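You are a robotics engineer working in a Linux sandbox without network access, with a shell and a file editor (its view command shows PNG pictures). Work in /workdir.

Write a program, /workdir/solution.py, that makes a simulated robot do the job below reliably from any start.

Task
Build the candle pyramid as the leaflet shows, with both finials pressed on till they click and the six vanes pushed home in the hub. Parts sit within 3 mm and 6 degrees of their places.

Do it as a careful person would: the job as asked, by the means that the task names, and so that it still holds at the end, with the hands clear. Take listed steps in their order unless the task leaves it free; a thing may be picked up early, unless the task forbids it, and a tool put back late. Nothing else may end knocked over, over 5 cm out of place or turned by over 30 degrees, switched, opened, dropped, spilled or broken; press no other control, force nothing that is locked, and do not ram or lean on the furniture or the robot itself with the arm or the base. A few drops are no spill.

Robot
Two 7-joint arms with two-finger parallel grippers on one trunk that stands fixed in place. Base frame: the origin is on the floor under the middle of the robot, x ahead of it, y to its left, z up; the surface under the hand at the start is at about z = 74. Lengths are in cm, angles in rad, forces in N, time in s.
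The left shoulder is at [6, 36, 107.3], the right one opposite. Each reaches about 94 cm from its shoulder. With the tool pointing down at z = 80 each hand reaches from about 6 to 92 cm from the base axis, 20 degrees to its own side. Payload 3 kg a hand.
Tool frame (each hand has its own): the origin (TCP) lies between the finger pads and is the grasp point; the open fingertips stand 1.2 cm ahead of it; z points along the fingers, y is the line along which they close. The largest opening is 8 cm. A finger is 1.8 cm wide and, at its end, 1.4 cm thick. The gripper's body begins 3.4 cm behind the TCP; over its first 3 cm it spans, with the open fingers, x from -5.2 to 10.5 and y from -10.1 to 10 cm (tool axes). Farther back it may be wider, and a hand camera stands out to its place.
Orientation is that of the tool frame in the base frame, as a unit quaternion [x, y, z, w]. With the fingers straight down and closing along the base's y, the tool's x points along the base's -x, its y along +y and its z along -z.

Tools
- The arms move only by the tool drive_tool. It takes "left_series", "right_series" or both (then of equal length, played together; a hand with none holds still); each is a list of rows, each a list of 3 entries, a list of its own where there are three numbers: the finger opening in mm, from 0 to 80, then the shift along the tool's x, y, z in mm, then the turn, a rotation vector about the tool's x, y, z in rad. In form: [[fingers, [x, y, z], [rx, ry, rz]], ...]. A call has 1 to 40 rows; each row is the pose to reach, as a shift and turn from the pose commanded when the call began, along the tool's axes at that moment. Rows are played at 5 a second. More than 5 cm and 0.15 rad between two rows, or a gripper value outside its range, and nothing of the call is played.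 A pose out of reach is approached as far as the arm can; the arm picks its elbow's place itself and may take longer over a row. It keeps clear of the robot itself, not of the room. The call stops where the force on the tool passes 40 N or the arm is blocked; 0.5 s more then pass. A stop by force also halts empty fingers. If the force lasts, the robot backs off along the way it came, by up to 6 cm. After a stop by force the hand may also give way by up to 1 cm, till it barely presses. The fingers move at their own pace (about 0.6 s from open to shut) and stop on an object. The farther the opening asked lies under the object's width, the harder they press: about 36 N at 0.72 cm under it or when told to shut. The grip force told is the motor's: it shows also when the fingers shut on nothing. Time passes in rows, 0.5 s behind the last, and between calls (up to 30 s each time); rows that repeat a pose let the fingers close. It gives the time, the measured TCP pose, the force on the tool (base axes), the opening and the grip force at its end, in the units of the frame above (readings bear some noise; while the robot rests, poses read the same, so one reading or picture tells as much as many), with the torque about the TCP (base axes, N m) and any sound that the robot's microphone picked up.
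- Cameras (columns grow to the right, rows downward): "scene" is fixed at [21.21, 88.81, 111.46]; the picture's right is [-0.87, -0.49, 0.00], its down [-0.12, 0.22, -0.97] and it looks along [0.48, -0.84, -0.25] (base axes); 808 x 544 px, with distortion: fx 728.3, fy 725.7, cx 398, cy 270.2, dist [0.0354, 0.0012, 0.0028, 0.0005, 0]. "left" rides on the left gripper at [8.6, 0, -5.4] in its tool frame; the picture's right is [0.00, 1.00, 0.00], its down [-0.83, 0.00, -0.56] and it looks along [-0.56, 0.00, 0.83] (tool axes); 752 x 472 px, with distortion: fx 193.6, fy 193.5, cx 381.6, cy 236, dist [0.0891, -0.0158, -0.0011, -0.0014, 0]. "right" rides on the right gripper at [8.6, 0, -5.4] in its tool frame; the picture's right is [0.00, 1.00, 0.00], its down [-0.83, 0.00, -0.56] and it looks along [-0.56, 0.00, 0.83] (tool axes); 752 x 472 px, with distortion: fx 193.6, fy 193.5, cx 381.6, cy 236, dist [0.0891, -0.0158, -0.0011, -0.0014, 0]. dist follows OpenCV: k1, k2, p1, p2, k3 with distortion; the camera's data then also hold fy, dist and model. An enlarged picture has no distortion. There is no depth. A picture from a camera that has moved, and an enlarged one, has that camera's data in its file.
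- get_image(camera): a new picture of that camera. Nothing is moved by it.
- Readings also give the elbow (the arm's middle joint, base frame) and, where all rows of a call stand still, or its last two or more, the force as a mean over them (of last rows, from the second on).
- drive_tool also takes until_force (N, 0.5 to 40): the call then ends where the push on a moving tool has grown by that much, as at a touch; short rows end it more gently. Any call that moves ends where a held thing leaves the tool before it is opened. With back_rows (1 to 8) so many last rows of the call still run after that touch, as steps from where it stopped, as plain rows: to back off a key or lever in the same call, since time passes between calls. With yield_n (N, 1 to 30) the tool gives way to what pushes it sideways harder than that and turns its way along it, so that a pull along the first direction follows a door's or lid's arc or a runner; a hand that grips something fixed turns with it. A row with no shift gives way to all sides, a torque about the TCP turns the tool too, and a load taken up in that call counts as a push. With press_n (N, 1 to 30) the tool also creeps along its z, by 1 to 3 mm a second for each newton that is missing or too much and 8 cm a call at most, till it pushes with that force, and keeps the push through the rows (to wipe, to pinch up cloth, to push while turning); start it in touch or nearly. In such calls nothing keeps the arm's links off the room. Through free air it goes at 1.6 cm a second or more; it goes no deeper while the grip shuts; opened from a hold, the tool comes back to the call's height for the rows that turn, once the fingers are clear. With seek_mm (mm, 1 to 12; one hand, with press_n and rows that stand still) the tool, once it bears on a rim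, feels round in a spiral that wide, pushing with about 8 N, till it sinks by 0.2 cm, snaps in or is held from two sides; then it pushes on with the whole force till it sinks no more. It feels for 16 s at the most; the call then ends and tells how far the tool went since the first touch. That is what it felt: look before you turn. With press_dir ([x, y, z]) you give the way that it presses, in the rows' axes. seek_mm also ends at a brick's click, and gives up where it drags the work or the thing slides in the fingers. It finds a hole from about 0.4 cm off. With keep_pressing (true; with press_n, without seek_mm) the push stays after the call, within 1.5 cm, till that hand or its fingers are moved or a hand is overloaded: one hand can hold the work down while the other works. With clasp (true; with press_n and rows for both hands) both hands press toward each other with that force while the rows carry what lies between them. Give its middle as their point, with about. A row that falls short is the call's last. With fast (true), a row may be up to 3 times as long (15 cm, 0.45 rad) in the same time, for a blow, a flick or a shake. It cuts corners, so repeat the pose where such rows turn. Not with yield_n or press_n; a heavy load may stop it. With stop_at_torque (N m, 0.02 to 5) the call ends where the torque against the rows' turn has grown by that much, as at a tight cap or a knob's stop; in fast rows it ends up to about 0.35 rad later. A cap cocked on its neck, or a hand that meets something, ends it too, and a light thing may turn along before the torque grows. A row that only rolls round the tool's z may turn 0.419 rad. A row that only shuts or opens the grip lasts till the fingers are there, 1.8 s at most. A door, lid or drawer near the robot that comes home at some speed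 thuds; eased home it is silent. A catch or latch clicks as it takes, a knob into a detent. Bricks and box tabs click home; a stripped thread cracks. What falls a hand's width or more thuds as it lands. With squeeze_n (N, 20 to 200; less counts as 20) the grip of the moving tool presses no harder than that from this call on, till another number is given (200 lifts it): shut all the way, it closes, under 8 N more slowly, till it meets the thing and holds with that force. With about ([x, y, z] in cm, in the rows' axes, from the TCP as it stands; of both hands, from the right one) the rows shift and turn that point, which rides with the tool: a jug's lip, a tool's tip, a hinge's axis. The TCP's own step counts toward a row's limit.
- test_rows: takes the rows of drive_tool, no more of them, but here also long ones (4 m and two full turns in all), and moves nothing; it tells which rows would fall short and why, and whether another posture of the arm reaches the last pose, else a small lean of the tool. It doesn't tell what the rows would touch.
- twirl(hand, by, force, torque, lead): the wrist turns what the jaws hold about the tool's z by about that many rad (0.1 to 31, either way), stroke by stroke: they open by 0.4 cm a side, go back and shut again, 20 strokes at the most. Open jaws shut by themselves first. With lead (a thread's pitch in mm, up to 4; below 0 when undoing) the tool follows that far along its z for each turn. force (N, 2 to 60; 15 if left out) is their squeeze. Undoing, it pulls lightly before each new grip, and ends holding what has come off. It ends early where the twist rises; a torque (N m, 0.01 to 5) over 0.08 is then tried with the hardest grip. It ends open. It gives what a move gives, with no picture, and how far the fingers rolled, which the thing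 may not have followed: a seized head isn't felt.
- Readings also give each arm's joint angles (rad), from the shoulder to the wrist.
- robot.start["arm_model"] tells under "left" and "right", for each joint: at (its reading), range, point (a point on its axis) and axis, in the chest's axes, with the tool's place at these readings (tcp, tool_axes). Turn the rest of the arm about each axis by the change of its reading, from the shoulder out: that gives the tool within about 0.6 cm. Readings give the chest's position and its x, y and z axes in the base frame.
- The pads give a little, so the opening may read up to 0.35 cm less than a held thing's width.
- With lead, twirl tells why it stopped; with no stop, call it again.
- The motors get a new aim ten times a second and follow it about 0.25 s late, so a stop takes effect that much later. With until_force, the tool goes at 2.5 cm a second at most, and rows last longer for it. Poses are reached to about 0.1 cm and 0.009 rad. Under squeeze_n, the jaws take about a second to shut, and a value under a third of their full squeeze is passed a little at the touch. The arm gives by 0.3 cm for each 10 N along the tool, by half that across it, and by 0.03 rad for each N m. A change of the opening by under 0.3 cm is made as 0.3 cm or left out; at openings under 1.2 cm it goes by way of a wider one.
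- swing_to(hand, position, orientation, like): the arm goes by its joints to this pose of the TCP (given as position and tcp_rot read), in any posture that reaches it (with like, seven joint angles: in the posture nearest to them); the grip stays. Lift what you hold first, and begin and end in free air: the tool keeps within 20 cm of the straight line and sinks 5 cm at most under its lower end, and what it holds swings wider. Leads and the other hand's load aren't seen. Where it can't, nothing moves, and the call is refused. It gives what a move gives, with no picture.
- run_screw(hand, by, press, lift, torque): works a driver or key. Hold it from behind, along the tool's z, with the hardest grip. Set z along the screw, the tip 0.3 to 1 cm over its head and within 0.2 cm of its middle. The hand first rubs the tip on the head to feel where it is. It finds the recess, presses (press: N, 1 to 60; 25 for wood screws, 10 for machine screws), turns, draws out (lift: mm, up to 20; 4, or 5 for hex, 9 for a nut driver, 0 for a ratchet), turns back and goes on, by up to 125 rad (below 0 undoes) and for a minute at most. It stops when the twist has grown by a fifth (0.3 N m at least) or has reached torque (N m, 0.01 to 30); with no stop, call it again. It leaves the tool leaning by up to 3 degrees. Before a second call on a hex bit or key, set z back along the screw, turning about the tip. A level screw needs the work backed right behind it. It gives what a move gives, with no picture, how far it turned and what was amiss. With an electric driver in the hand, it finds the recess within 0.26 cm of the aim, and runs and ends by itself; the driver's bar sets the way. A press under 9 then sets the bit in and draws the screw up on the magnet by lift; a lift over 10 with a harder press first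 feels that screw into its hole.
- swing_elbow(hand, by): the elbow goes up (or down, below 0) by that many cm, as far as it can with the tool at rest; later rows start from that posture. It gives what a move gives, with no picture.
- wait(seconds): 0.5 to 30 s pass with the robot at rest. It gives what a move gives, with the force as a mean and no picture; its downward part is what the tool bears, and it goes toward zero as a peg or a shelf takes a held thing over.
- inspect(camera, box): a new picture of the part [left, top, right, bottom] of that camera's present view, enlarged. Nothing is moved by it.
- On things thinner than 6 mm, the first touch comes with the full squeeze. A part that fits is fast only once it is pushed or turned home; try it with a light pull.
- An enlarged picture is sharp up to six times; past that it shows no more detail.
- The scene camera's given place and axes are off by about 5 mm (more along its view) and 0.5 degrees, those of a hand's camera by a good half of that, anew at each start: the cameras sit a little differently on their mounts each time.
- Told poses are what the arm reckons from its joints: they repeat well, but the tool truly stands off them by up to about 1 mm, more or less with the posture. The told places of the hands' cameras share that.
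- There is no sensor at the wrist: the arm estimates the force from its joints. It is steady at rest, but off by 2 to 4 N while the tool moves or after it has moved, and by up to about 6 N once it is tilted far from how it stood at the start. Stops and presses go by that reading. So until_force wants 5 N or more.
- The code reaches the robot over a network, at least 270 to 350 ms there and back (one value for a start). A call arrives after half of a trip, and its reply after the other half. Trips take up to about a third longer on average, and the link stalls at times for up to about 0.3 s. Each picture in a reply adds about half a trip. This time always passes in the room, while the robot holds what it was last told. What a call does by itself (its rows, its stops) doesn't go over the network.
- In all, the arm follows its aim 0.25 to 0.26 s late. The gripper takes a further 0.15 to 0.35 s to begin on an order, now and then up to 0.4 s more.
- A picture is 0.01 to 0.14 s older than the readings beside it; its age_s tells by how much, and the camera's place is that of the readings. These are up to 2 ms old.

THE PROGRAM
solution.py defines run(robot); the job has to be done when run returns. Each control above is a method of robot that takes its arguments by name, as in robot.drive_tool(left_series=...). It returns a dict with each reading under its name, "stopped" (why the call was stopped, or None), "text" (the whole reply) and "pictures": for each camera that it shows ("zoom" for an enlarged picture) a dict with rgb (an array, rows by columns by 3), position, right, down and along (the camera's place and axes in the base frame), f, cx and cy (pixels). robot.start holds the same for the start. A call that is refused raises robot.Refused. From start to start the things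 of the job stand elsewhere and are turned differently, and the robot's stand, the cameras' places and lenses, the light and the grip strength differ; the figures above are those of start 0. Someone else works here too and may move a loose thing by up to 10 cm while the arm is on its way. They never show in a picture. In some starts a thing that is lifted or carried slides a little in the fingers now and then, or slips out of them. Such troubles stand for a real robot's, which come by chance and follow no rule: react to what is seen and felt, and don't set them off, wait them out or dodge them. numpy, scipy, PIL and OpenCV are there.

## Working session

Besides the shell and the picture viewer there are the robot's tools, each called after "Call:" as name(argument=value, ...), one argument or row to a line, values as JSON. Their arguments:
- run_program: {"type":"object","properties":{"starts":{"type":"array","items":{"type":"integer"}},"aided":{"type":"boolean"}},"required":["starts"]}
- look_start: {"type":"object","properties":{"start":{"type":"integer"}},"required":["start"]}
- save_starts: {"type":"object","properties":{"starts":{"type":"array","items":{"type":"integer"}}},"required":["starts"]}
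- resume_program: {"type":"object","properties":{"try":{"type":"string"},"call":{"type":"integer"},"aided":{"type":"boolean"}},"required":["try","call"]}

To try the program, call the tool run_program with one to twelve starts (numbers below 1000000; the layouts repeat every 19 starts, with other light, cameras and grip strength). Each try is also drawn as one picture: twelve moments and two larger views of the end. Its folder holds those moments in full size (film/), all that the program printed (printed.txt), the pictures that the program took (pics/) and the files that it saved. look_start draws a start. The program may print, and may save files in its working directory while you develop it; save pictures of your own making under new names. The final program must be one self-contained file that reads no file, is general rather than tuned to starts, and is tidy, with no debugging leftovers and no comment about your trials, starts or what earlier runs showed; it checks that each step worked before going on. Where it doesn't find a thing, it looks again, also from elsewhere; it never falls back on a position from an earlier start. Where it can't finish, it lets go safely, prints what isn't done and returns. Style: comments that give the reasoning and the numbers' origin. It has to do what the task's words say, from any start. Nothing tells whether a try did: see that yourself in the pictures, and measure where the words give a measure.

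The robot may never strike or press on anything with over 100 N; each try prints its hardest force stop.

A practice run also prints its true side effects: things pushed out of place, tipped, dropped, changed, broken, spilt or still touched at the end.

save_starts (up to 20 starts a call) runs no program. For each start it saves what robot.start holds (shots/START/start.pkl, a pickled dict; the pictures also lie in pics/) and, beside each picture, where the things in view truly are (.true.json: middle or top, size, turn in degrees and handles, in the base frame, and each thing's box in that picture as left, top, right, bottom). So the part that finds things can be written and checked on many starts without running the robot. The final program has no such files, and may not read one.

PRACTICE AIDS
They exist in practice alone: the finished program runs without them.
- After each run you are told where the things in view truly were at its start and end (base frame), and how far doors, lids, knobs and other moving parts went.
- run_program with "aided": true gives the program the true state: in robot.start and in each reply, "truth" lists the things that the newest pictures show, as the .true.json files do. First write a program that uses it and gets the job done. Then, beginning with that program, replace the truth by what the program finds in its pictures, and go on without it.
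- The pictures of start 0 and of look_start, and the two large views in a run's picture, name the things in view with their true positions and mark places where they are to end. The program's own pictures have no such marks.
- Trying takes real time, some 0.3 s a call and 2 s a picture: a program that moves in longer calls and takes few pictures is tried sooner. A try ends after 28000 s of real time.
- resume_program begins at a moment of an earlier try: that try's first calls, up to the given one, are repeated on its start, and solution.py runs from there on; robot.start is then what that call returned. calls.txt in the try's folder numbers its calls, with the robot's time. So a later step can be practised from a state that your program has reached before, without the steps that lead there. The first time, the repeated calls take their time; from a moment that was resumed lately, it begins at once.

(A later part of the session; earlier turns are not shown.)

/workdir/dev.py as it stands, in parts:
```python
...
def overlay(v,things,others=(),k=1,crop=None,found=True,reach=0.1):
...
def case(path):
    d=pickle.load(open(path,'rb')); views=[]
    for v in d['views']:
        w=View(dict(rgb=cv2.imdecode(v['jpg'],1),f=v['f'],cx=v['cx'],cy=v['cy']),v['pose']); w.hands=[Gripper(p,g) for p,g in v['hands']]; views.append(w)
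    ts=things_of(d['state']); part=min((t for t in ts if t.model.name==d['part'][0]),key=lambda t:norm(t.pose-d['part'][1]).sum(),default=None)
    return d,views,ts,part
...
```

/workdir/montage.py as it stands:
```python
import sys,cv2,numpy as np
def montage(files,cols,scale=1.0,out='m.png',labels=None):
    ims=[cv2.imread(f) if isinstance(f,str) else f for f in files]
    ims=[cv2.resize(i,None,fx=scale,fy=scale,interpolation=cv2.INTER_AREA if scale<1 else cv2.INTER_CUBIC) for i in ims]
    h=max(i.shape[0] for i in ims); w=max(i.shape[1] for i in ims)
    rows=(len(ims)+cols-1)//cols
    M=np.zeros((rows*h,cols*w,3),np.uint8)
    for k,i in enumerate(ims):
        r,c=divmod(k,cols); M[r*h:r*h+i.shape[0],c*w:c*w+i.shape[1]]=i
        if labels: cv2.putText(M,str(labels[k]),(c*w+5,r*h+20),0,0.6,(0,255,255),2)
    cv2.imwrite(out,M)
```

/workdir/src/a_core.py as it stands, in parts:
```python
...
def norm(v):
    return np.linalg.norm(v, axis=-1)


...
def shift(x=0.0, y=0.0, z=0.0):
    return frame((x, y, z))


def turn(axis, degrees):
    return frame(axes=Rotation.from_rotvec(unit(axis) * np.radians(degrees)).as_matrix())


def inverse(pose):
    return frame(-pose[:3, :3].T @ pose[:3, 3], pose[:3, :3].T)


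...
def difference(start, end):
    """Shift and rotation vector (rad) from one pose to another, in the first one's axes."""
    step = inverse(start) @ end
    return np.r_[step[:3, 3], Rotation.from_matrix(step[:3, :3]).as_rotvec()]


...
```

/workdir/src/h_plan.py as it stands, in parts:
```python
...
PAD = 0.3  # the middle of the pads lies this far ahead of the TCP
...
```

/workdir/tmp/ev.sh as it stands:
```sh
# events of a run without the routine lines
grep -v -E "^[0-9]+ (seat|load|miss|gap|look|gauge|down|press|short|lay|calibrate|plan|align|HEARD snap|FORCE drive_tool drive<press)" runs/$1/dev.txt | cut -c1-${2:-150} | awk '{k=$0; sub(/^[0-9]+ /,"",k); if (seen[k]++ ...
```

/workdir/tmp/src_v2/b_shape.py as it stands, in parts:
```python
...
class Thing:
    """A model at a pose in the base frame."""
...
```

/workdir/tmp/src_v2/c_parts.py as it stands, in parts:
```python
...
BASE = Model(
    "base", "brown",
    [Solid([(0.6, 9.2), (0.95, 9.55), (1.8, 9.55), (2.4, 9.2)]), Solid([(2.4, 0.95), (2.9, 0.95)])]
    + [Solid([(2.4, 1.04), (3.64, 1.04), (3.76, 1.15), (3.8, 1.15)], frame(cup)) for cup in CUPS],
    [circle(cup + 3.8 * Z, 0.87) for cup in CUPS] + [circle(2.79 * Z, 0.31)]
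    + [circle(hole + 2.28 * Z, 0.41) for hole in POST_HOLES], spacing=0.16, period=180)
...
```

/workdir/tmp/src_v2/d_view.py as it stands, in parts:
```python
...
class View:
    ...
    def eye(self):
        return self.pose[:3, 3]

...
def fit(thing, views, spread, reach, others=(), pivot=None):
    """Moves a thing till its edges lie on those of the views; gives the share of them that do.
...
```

```bash
cd /workdir; for s in 7 4 5 9; do echo "== $s"; grep -E "^[0-9]+ (HEARD|short|plan (vane|finial)|align)" runs/020_start$s/dev.txt | awk '/plan finial/{f=1} f' | awk '{printf "%s %s %s | ", $1,$2,$3}' | cut -c1-1100; echo; done; cat runs/022_start7/dev.txt | grep -v -E "gauge #[0-9]+ (tree|candle|post|finial|crossbar|turntable)" | cut -c1-110 | tail -48
```

```text
== 7
600 plan finial | 635 short 0.31 | 638 HEARD snap | 641 short -0.28 | 644 plan finial | 679 short 0.21 | 682 HEARD snap | 685 short -0.19 | 737 short -0.13 | 740 plan vane | 767 short 0.84 | 770 short -0.01 | 774 plan vane | 811 short 1.49 | 818 short 0.61 | 820 short -0.04 | 824 plan vane | 860 short 0.81 | 862 short 0.01 | 867 plan vane | 902 short 0.71 | 905 short -0.02 | 909 plan vane | 934 short 1.04 | 937 short -0.02 | 941 plan vane | 962 short 0.83 | 965 short -0.02 | 969 align hub | 986 align hub | 

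== 4
601 plan finial | 634 short 0.20 | 638 HEARD snap | 640 short -0.15 | 644 plan finial | 682 short 0.09 | 685 HEARD snap | 688 short -0.38 | 741 short -0.12 | 744 plan vane | 771 short 0.84 | 774 short -0.13 | 778 plan vane | 811 short 1.16 | 814 short -0.00 | 818 plan vane | 851 short 0.89 | 853 short 0.00 | 857 plan vane | 888 short 0.84 | 890 short 0.01 | 895 plan vane | 922 short 1.01 | 925 short 0.01 | 929 plan vane | 949 short 1.07 | 952 short 0.02 | 956 align hub | 976 align hub | 

== 5
670 plan finial | 705 short 0.38 | 708 HEARD snap | 711 short -0.35 | 714 plan finial | 752 short 0.34 | 758 short -0.43 | 780 HEARD snap | 830 short -0.10 | 833 plan vane | 859 short 0.84 | 861 short -0.33 | 865 plan vane | 896 short 0.93 | 899 short -0.32 | 902 plan vane | 937 short 0.89 | 940 short -0.09 | 944 plan vane | 977 short 0.72 | 980 short -0.02 | 984 plan vane | 1020 short 0.82 | 1023 short -0.02 | 1027 plan vane | 1054 short 0.77 | 1056 short -0.04 | 1060 align hub | 1077 align hub | 

== 9
592 plan finial | 628 HEARD snap | 630 short 0.04 | 635 short 0.03 | 638 plan finial | 675 short 0.11 | 678 HEARD snap | 681 short -0.01 | 727 short -0.08 | 730 plan vane | 761 short 1.35 | 777 short 1.42 | 790 short 0.86 | 793 short 1.38 | 854 short 0.86 | 857 short -0.02 | 861 plan vane | 890 short 0.91 | 893 short -0.02 | 897 plan vane | 919 short 0.89 | 922 short -0.02 | 926 plan vane | 945 short 0.89 | 948 short -0.03 | 952 plan vane | 972 short 0.89 | 974 short -0.01 | 978 plan vane | 1054 short 0.89 | 1056 short -0.02 | 

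1013 seat #1 base 0.95 [-0.02 -0.03 -0.  ] [-0.  0.  0.]
1013 gauge #15 hub 0.80 [-0.03  0.02 -0.05] [-0.3 -0.1  0.1]
1013 gauge #16 vane 0.97 [0.19 0.04 0.02] [-0.7  2.8 -4. ]
1013 gauge #17 vane 0.85 [ 0.02 -0.01  0.03] [-0.4  2.3 -2.9]
1013 gauge #18 vane 0.87 [0.34 0.05 0.05] [-0.7  3.5 -4.8]
1013 gauge #19 vane 0.91 [0.05 0.06 0.04] [-0.3  2.7 -3.6]
1013 gauge #20 vane 0.92 [-0.02  0.06  0.03] [ 0.6  2.6 -3.4]
1013 gauge #21 vane 0.85 [-0.02  0.06  0.03] [ 0.3  2.4 -3.3]
1059 seat #22 base 0.97 [ 0.01  0.03 -0.01] [ 0.  0. -0.]
1059 gauge #35 hub 0.83 [-0.04  0.03 -0.05] [-0.1 -0.3 -2.3]
1059 gauge #36 vane 0.95 [-0.03  0.03  0.03] [-0.7  2.1 -3.3]
1059 gauge #37 vane 0.89 [-0.02 -0.01  0.04] [-0.4  2.1 -3. ]
1059 gauge #38 vane 0.86 [-0.01  0.05  0.05] [-0.7  2.3 -3.3]
1059 gauge #39 vane 0.93 [0.13 0.06 0.04] [-0.3  2.7 -4.2]
1059 gauge #40 vane 0.92 [-0.01  0.05  0.04] [ 0.5  2.4 -3.6]
1059 gauge #41 vane 0.86 [-0.03  0.04  0.03] [-0.1  2.1 -3.5]
1089 seat #42 base 0.96 [0.01 0.   0.01] [-0.  0.  0.]
1089 gauge #55 hub 0.78 [-0.06  0.02 -0.06] [ 0.  -0.3 -1.1]
1089 gauge #56 vane 0.85 [-0.05  0.04  0.18] [ 5.1  2.1 -3.2]
1089 gauge #57 vane 0.90 [-0.02 -0.02  0.04] [-0.4  2.2 -2.6]
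1089 gauge #58 vane 0.87 [-0.01  0.05  0.05] [-0.8  2.4 -3.1]
1089 gauge #59 vane 0.92 [-0.02  0.06  0.05] [-0.3  2.6 -3.4]
1089 gauge #60 vane 0.90 [-0.01  0.06  0.05] [ 0.6  2.5 -3.4]
1089 gauge #61 vane 0.81 [-0.01  0.06  0.05] [ 0.8  2.4 -3.4]
1118 FORCE drive_tool run<<module><_run_code<_run_module_as_main None [-7. 16.  2.] [  6. -12.   2.]
1120 FORCE drive_tool run<<module><_run_code<_run_module_as_main None [-8. 19.  3.] [  8. -15.   4.]
1121 FORCE drive_tool run<<module><_run_code<_run_module_as_main None [-9. 22.  3.] [  8. -18.   4.]
1152 seat #62 base 0.96 [ 0.    0.03 -0.  ] [0. 0. 0.]
1152 gauge #75 hub 0.77 [-0.03  0.03 -0.05] [-0.2 -0.1 -2.9]
1152 gauge #76 vane 0.89 [0.06 0.04 0.21] [ 5.   2.5 -4.2]
1152 gauge #77 vane 0.91 [-0.02 -0.03  0.03] [-0.5  2.  -3. ]
1152 gauge #78 vane 0.85 [0.13 0.05 0.05] [-0.7  2.6 -4. ]
1152 gauge #79 vane 0.92 [0.05 0.05 0.05] [-0.4  2.5 -3.9]
1152 gauge #80 vane 0.91 [-0.01  0.05  0.05] [ 0.6  2.4 -3.7]
1152 gauge #81 vane 0.81 [-0.01  0.05  0.05] [ 0.9  2.3 -3.7]
```

```bash
cd /workdir; bash tmp/ev.sh 020_start2 150 | head -14; grep -E "gauge #[0-9]+ (tree|turntable)" runs/020_start2/dev.txt | awk '$1>780' | cut -c1-90 | head -20; tail -3 runs/020_start0/printed.txt; grep -i -E "vane" runs/020_start0/*.txt | grep -i middle | tail -1 | cut -c1-50; awk '$1>=1140 && $1<=1180' runs/020_start0/dev.txt | cut -c1-150
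```

```text
160 survey []
201 creep [-0.  0.] 2.30
730 STOP drive_tool drive<push_in<insert<bring<carry stopped in row 6 (right hand): the force on the tool changed by as much as  [-0.  0.  2.] [ 0. -0
858 SETBACK the hub is not where it was
915 REFUSED swing_to it found no way there; nothing moved
993 SETBACK the vane does not go in
1199 SETBACK no hand can bring a vane to its place
1303 SETBACK no hand can bring a tree to its place
1397 survey [('tree', 1)]
1397 SETBACK no tree is to be seen
1758 end 2270.34 553.26
905 gauge #188 turntable 0.78 [-0.02 -0.01  0.05] [ 0.2 -0.2  0.6]
905 gauge #189 tree 0.89 [-0.18  0.19  0.01] [ 0.1  0.  -0. ]
905 gauge #190 tree 0.93 [-0.26  0.02  0.01] [ 0.1 -0.6 -0. ]
905 gauge #191 tree 0.93 [0.17 0.21 0.06] [-0.1  0.5  0. ]
1032 gauge #244 turntable 0.76 [-0.   -0.02  0.04] [ 0.2 -0.1  0.4]
1032 gauge #245 tree 0.91 [-0.21  0.22  0.01] [ 0.3 -0.   0. ]
1032 gauge #246 tree 0.95 [-0.31  0.02  0.02] [ 0.2 -0.8 -0. ]
1032 gauge #247 tree 0.63 [-0.05  0.24 -0.31] [ 0.2 -1.5 -0. ]
1264 gauge #327 turntable 0.77 [0.   0.01 0.06] [0.  0.  1.4]
1264 gauge #328 tree 0.68 [-0.12  0.15  0.02] [-1.1 -1.3  0. ]
1264 gauge #329 tree 0.37 [-0.13 -0.04  0.28] [ 0.7  0.2 -0. ]
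1264 gauge #330 tree 0.69 [ 0.18  0.06 -0.3 ] [0.4 0.4 0. ]
1303 gauge #350 turntable 0.81 [-0.    0.01  0.06] [0.  0.1 0.5]
1303 gauge #351 tree 0.45 [-0.01  0.01  0.48] [ 0.4  1.6 -0. ]
1303 gauge #352 tree 0.48 [-0.13  0.    0.01] [ 0.1 -2.9 -0. ]
1303 gauge #353 tree 0.34 [ 0.13 -0.03 -0.11] [ 1.8 -1.3  0. ]
1397 gauge #371 turntable 0.79 [-0.    0.    0.06] [0.  0.1 0.4]
1397 gauge #372 tree 0.39 [-0.03 -0.1   0.2 ] [-0.3 -1.6 -0. ]
1397 gauge #373 tree 0.34 [ 0.16 -0.02 -0.09] [ 1.2 -1.6  0. ]
1397 gauge #390 tree 0.47 [-0.03  0.01  0.35] [-0.1 -0.7 -0. ]
Setback: the right arm has no free way to [42. 17. 94.]
Setback: the right arm has no free way to [42. 17. 94.]
Not done: 2 x vane
1145 seat #231 hub 0.93 [ 0.06 -0.01  0.02] [-0.2 -0.2 -0.3]
1145 load #232 vane 0.99 [ 0.25  0.   -0.11] [-0.4  0.2 -0.6]
1145 miss [-2.04 -0.03  0.05] [-0.3 -0.  -1.2]
1147 seat #233 hub 0.92 [ 0.01  0.03 -0.03] [ 0.  -0.1  0.3]
1147 load #234 vane 0.98 [ 0.01 -0.   -0.01] [-0.1 -0.   0. ]
1147 miss [ 0.1   0.02 -0.05] [-0.3  0.1  0.2]
1149 seat #235 hub 0.93 [-0.05 -0.11  0.01] [ 0.2 -0.2 -0.6]
1149 load #236 vane 0.99 [ 0.01  0.   -0.  ] [ 0.  0. -0.]
1149 short 0.99 [0.99 0.08 0.04] [0.  0.8 0.2]
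1152 seat #237 hub 0.96 [-0.12 -0.08  0.01] [-1.2  0.6  0.4]
1152 load #238 vane 0.98 [ 0.01  0.   -0.  ] [ 0. -0. -0.]
1152 short -0.16 [-0.16 -0.01 -0.03] [ 0.2 -1.4  0.4]
1156 seat #239 hub 0.94 [ 0.08  0.12 -0.03] [-0.2  0.6  1.9]
1156 gauge #240 vane 0.96 [0.02 0.03 0.03] [-0.1  1.6 -4. ]
1156 plan vane [ 63.2 -38.1  75.3] 10.2 cpu216 right [ 5.7  -0.    0.66] pitch -30  
1165 look #241 vane 0.99 [-0.06 -0.01  0.05] [-0.1  0.2  0. ]
1170 gap 2.72 2.80 36.00
1172 load #242 vane 0.98 [-0.01  0.   -0.06] [-0.3  0.4 -0.1]
1172 SETBACK the right arm has no free way to [42. 17. 94.]
1176 STOP swing_to sweep<travel<park<wide_views<survey stopped (right hand): the held thing left the tool; the commanded pose is n [-1.  3.  0.] [-0. 
1176 SETBACK the right arm was stopped on its way (stopped (right hand): the held thing left the tool; the commanded pose is now the measured one)
```

```bash
cd /workdir; export OMP_NUM_THREADS=1; cat > tmp/q.py <<'E'
exec(open('/workdir/dev.py').read())
ims=[]
for f in ['runs/020_start0/o029.pkl','runs/020_start0/o071.pkl','runs/020_start8/o059.pkl','runs/020_start0/o005.pkl']:
    d, views, things, part = case(f)
    hand = list(d['state']['load'])[0]; tool = d['state']['reckoned'][hand]; pads = tool @ shift(z=PAD)
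    scr = [t for t in things if t is not part and norm(t.middle - part.middle) > .3]
    t0 = time.time(); res = []
    if part.model is BASE: starts = [shift(z=z) @ turn(X, a) @ turn(Z, c) @ turn(Y, b) for z in (0,) for a in (0, -4, 4, 8,-8) for c in range(-16, 17, 4) for b in (-4,0,4)]
    else: starts = [shift(x,0,z) @ turn(Y, a) for a in range(-24, 25, 6) for x in (-.6,-.3,0,.3,.6) for z in (-.6,-.3,0,.3,.6)]
    for ch in starts:
        s = Thing(part.model, pads @ ch @ inverse(pads) @ part.pose)
        sh = fit(s, views, (0.3, 0.05, 0.3, 5 if part.model is BASE else 1, 6, 8 if part.model is BASE else 2), 0.8 if part.model is BASE else 0.3, scr, pads)
        res.append((sh, difference(np.eye(4), inverse(pads) @ s.pose @ inverse(part.pose) @ pads), difference(np.eye(4), ch), s))
    res.sort(key=lambda r: -r[0])
    print(f, len(res), time.time()-t0, 'near best:', sum(r[0] > res[0][0]-.04 for r in res))
    for b in res[:4]: print(f"  {b[0]:.2f}", b[1][:3].round(2), np.degrees(b[1][3:]).round(), 'from', b[2][:3], np.degrees(b[2][3:]).round())
    ims.append(cv2.resize(overlay(views[0], [res[0][3]], scr, found=False), (620,389), interpolation=cv2.INTER_NEAREST))
cv2.imwrite('tmp/m.jpg', np.vstack([np.hstack(ims[:2]), np.hstack(ims[2:])]))
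E
python3 tmp/q.py; sed -n 60,120p dev.py | cut -c1-200
```

```text
runs/020_start0/o029.pkl 225 5.659082412719727 near best: 4
  0.93 [-0.22  0.   -0.08] [ 0. -5.  0.] from [-0.6  0.   0. ] [0. 0. 0.]
  0.93 [-0.21  0.   -0.09] [ 0. -5.  0.] from [-0.3  0.   0. ] [ 0. -6.  0.]
  0.93 [-0.21  0.   -0.09] [ 0. -5.  0.] from [ 0.   0.  -0.3] [ 0. -6.  0.]
  0.93 [-0.21  0.   -0.09] [ 0. -5.  0.] from [ 0.   0.  -0.3] [0. 0. 0.]
runs/020_start0/o071.pkl 225 6.562123537063599 near best: 40
  0.92 [ 0.11 -0.    0.24] [-0.  1. -0.] from [-0.6  0.   0.6] [0. 6. 0.]
  0.92 [ 0.12 -0.    0.24] [-0.  1. -0.] from [-0.6  0.   0.6] [0. 0. 0.]
  0.92 [ 0.11 -0.    0.24] [-0.  1. -0.] from [-0.6  0.   0.6] [ 0. 12.  0.]
  0.91 [ 0.11 -0.    0.24] [-0.  1. -0.] from [-0.6  0.   0.6] [ 0. 18.  0.]
runs/020_start8/o059.pkl 225 5.65652322769165 near best: 12
  0.94 [-0.03 -0.    0.54] [1. 0. 0.] from [0.3 0.  0.6] [0. 0. 0.]
  0.94 [-0.   -0.    0.52] [1. 0. 0.] from [0.6 0.  0. ] [ 0. -6.  0.]
  0.94 [-0.01 -0.    0.52] [1. 0. 0.] from [0.6 0.  0.3] [ 0. -6.  0.]
  0.93 [-0.03 -0.    0.54] [1. 0. 0.] from [0.  0.  0.3] [ 0. -6.  0.]
runs/020_start0/o005.pkl 135 10.841264247894287 near best: 6
  0.87 [-0.01 -0.03  0.24] [ 5.  2. -4.] from [0. 0. 0.] [ 4.  4. -8.]
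  0.87 [-0.01 -0.03  0.24] [ 5.  2. -4.] from [0. 0. 0.] [ 8.  0. -4.]
  0.87 [-0.01 -0.03  0.24] [ 5.  2. -4.] from [0. 0. 0.] [ 4.  4. -4.]
  0.86 [-0.01 -0.03  0.24] [ 5.  2. -4.] from [0. 0. 0.] [ 4.  0. -8.]
def case(path):
    d=pickle.load(open(path,'rb')); views=[]
    for v in d['views']:
        w=View(dict(rgb=cv2.imdecode(v['jpg'],1),f=v['f'],cx=v['cx'],cy=v['cy']),v['pose']); w.hands=[Gripper(p,g) for p,g in v['hands']]; views.append(w)
    ts=things_of(d['state']); part=min((t for t in ts if t.model.name==d['part'][0]),key=lambda t:norm(t.pose-d['part'][1]).sum(),default=None)
    return d,views,ts,part
class _R:
    class Refused(Exception): pass
def builder(run,t=None,cls=None):
    fs=glob.glob(f'runs/{run}/state_*.pkl')
    f=f'runs/{run}/state_end.pkl' if t is None else min((f for f in fs if 'end' not in f),key=lambda f:abs(float(f.split('_')[-1][:-4])-t))
    st=pickle.load(open(f,'rb')); r=_R(); r.start=pickle.load(open('shots/0/start.pkl','rb')); b=(cls or Builder)(r)
    b.things=things_of(st); b.table,b.mount,b.opening,b.reckoned=st['table'],st['mount'],st['opening'],st['reckoned']
    b.readings.update(st['readings']); b.__dict__.update(st['more']); b.load={h:(b.things[i],g) for h,(i,g) in st['load'].items()}
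    for x in b.things: x.clicked=True
    return b
class Sim(Builder):
    "kinematic stand-in: moves are made at once"
    def setq(s,h,q):
        s.readings[h+'_joint angles']=q; s.reckoned[h]=frame(*chain(h,q)[2:]); s.follow()
    def move(s,h,pose,*a,**k):
        q=nearest(h,pose,s.joints(h)); print('  move',h,pose[:3,3].round(1),q.round(2)); s.setq(h,q)
    def sweep(s,h,q,*a):
        P=chain(h,np.linspace(s.joints(h),q,21))[2]
        print('  sweep',h,P[-1].round(1),q.round(2),'off',segment_distance(P,P[0],P[-1]).max().round(1),'top',P[:,2].max().round()); s.setq(h,q)
    def fingers(s,h,o,**k): s.opening[h]=o; s.readings[h+'_finger_gap']=o
    def carry(s,plan):
        h,part=plan.hand,plan.part; tool=part.pose@plan.grip; w=span(part.model,plan.grip)
        print('plan',part.model.name,h,round(plan.cost,1),(plan.place.pose[:3,3]).round(1))
        s.approach(h,tool,w+.7,plan.posture); s.move(h,tool); s.fingers(h,w); s.load[h]=part,inverse(plan.grip); s.errand=plan.place; s.lift(h); s.bring(h,plan.place)
    def insert(s,h,place,turned): s.move(h,s.holding(h,place.above(0,turned)))
    def confirm(s,*a): pass
    def view_of_joint(s,*a): pass
    def inspect(s,*a): return True
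```

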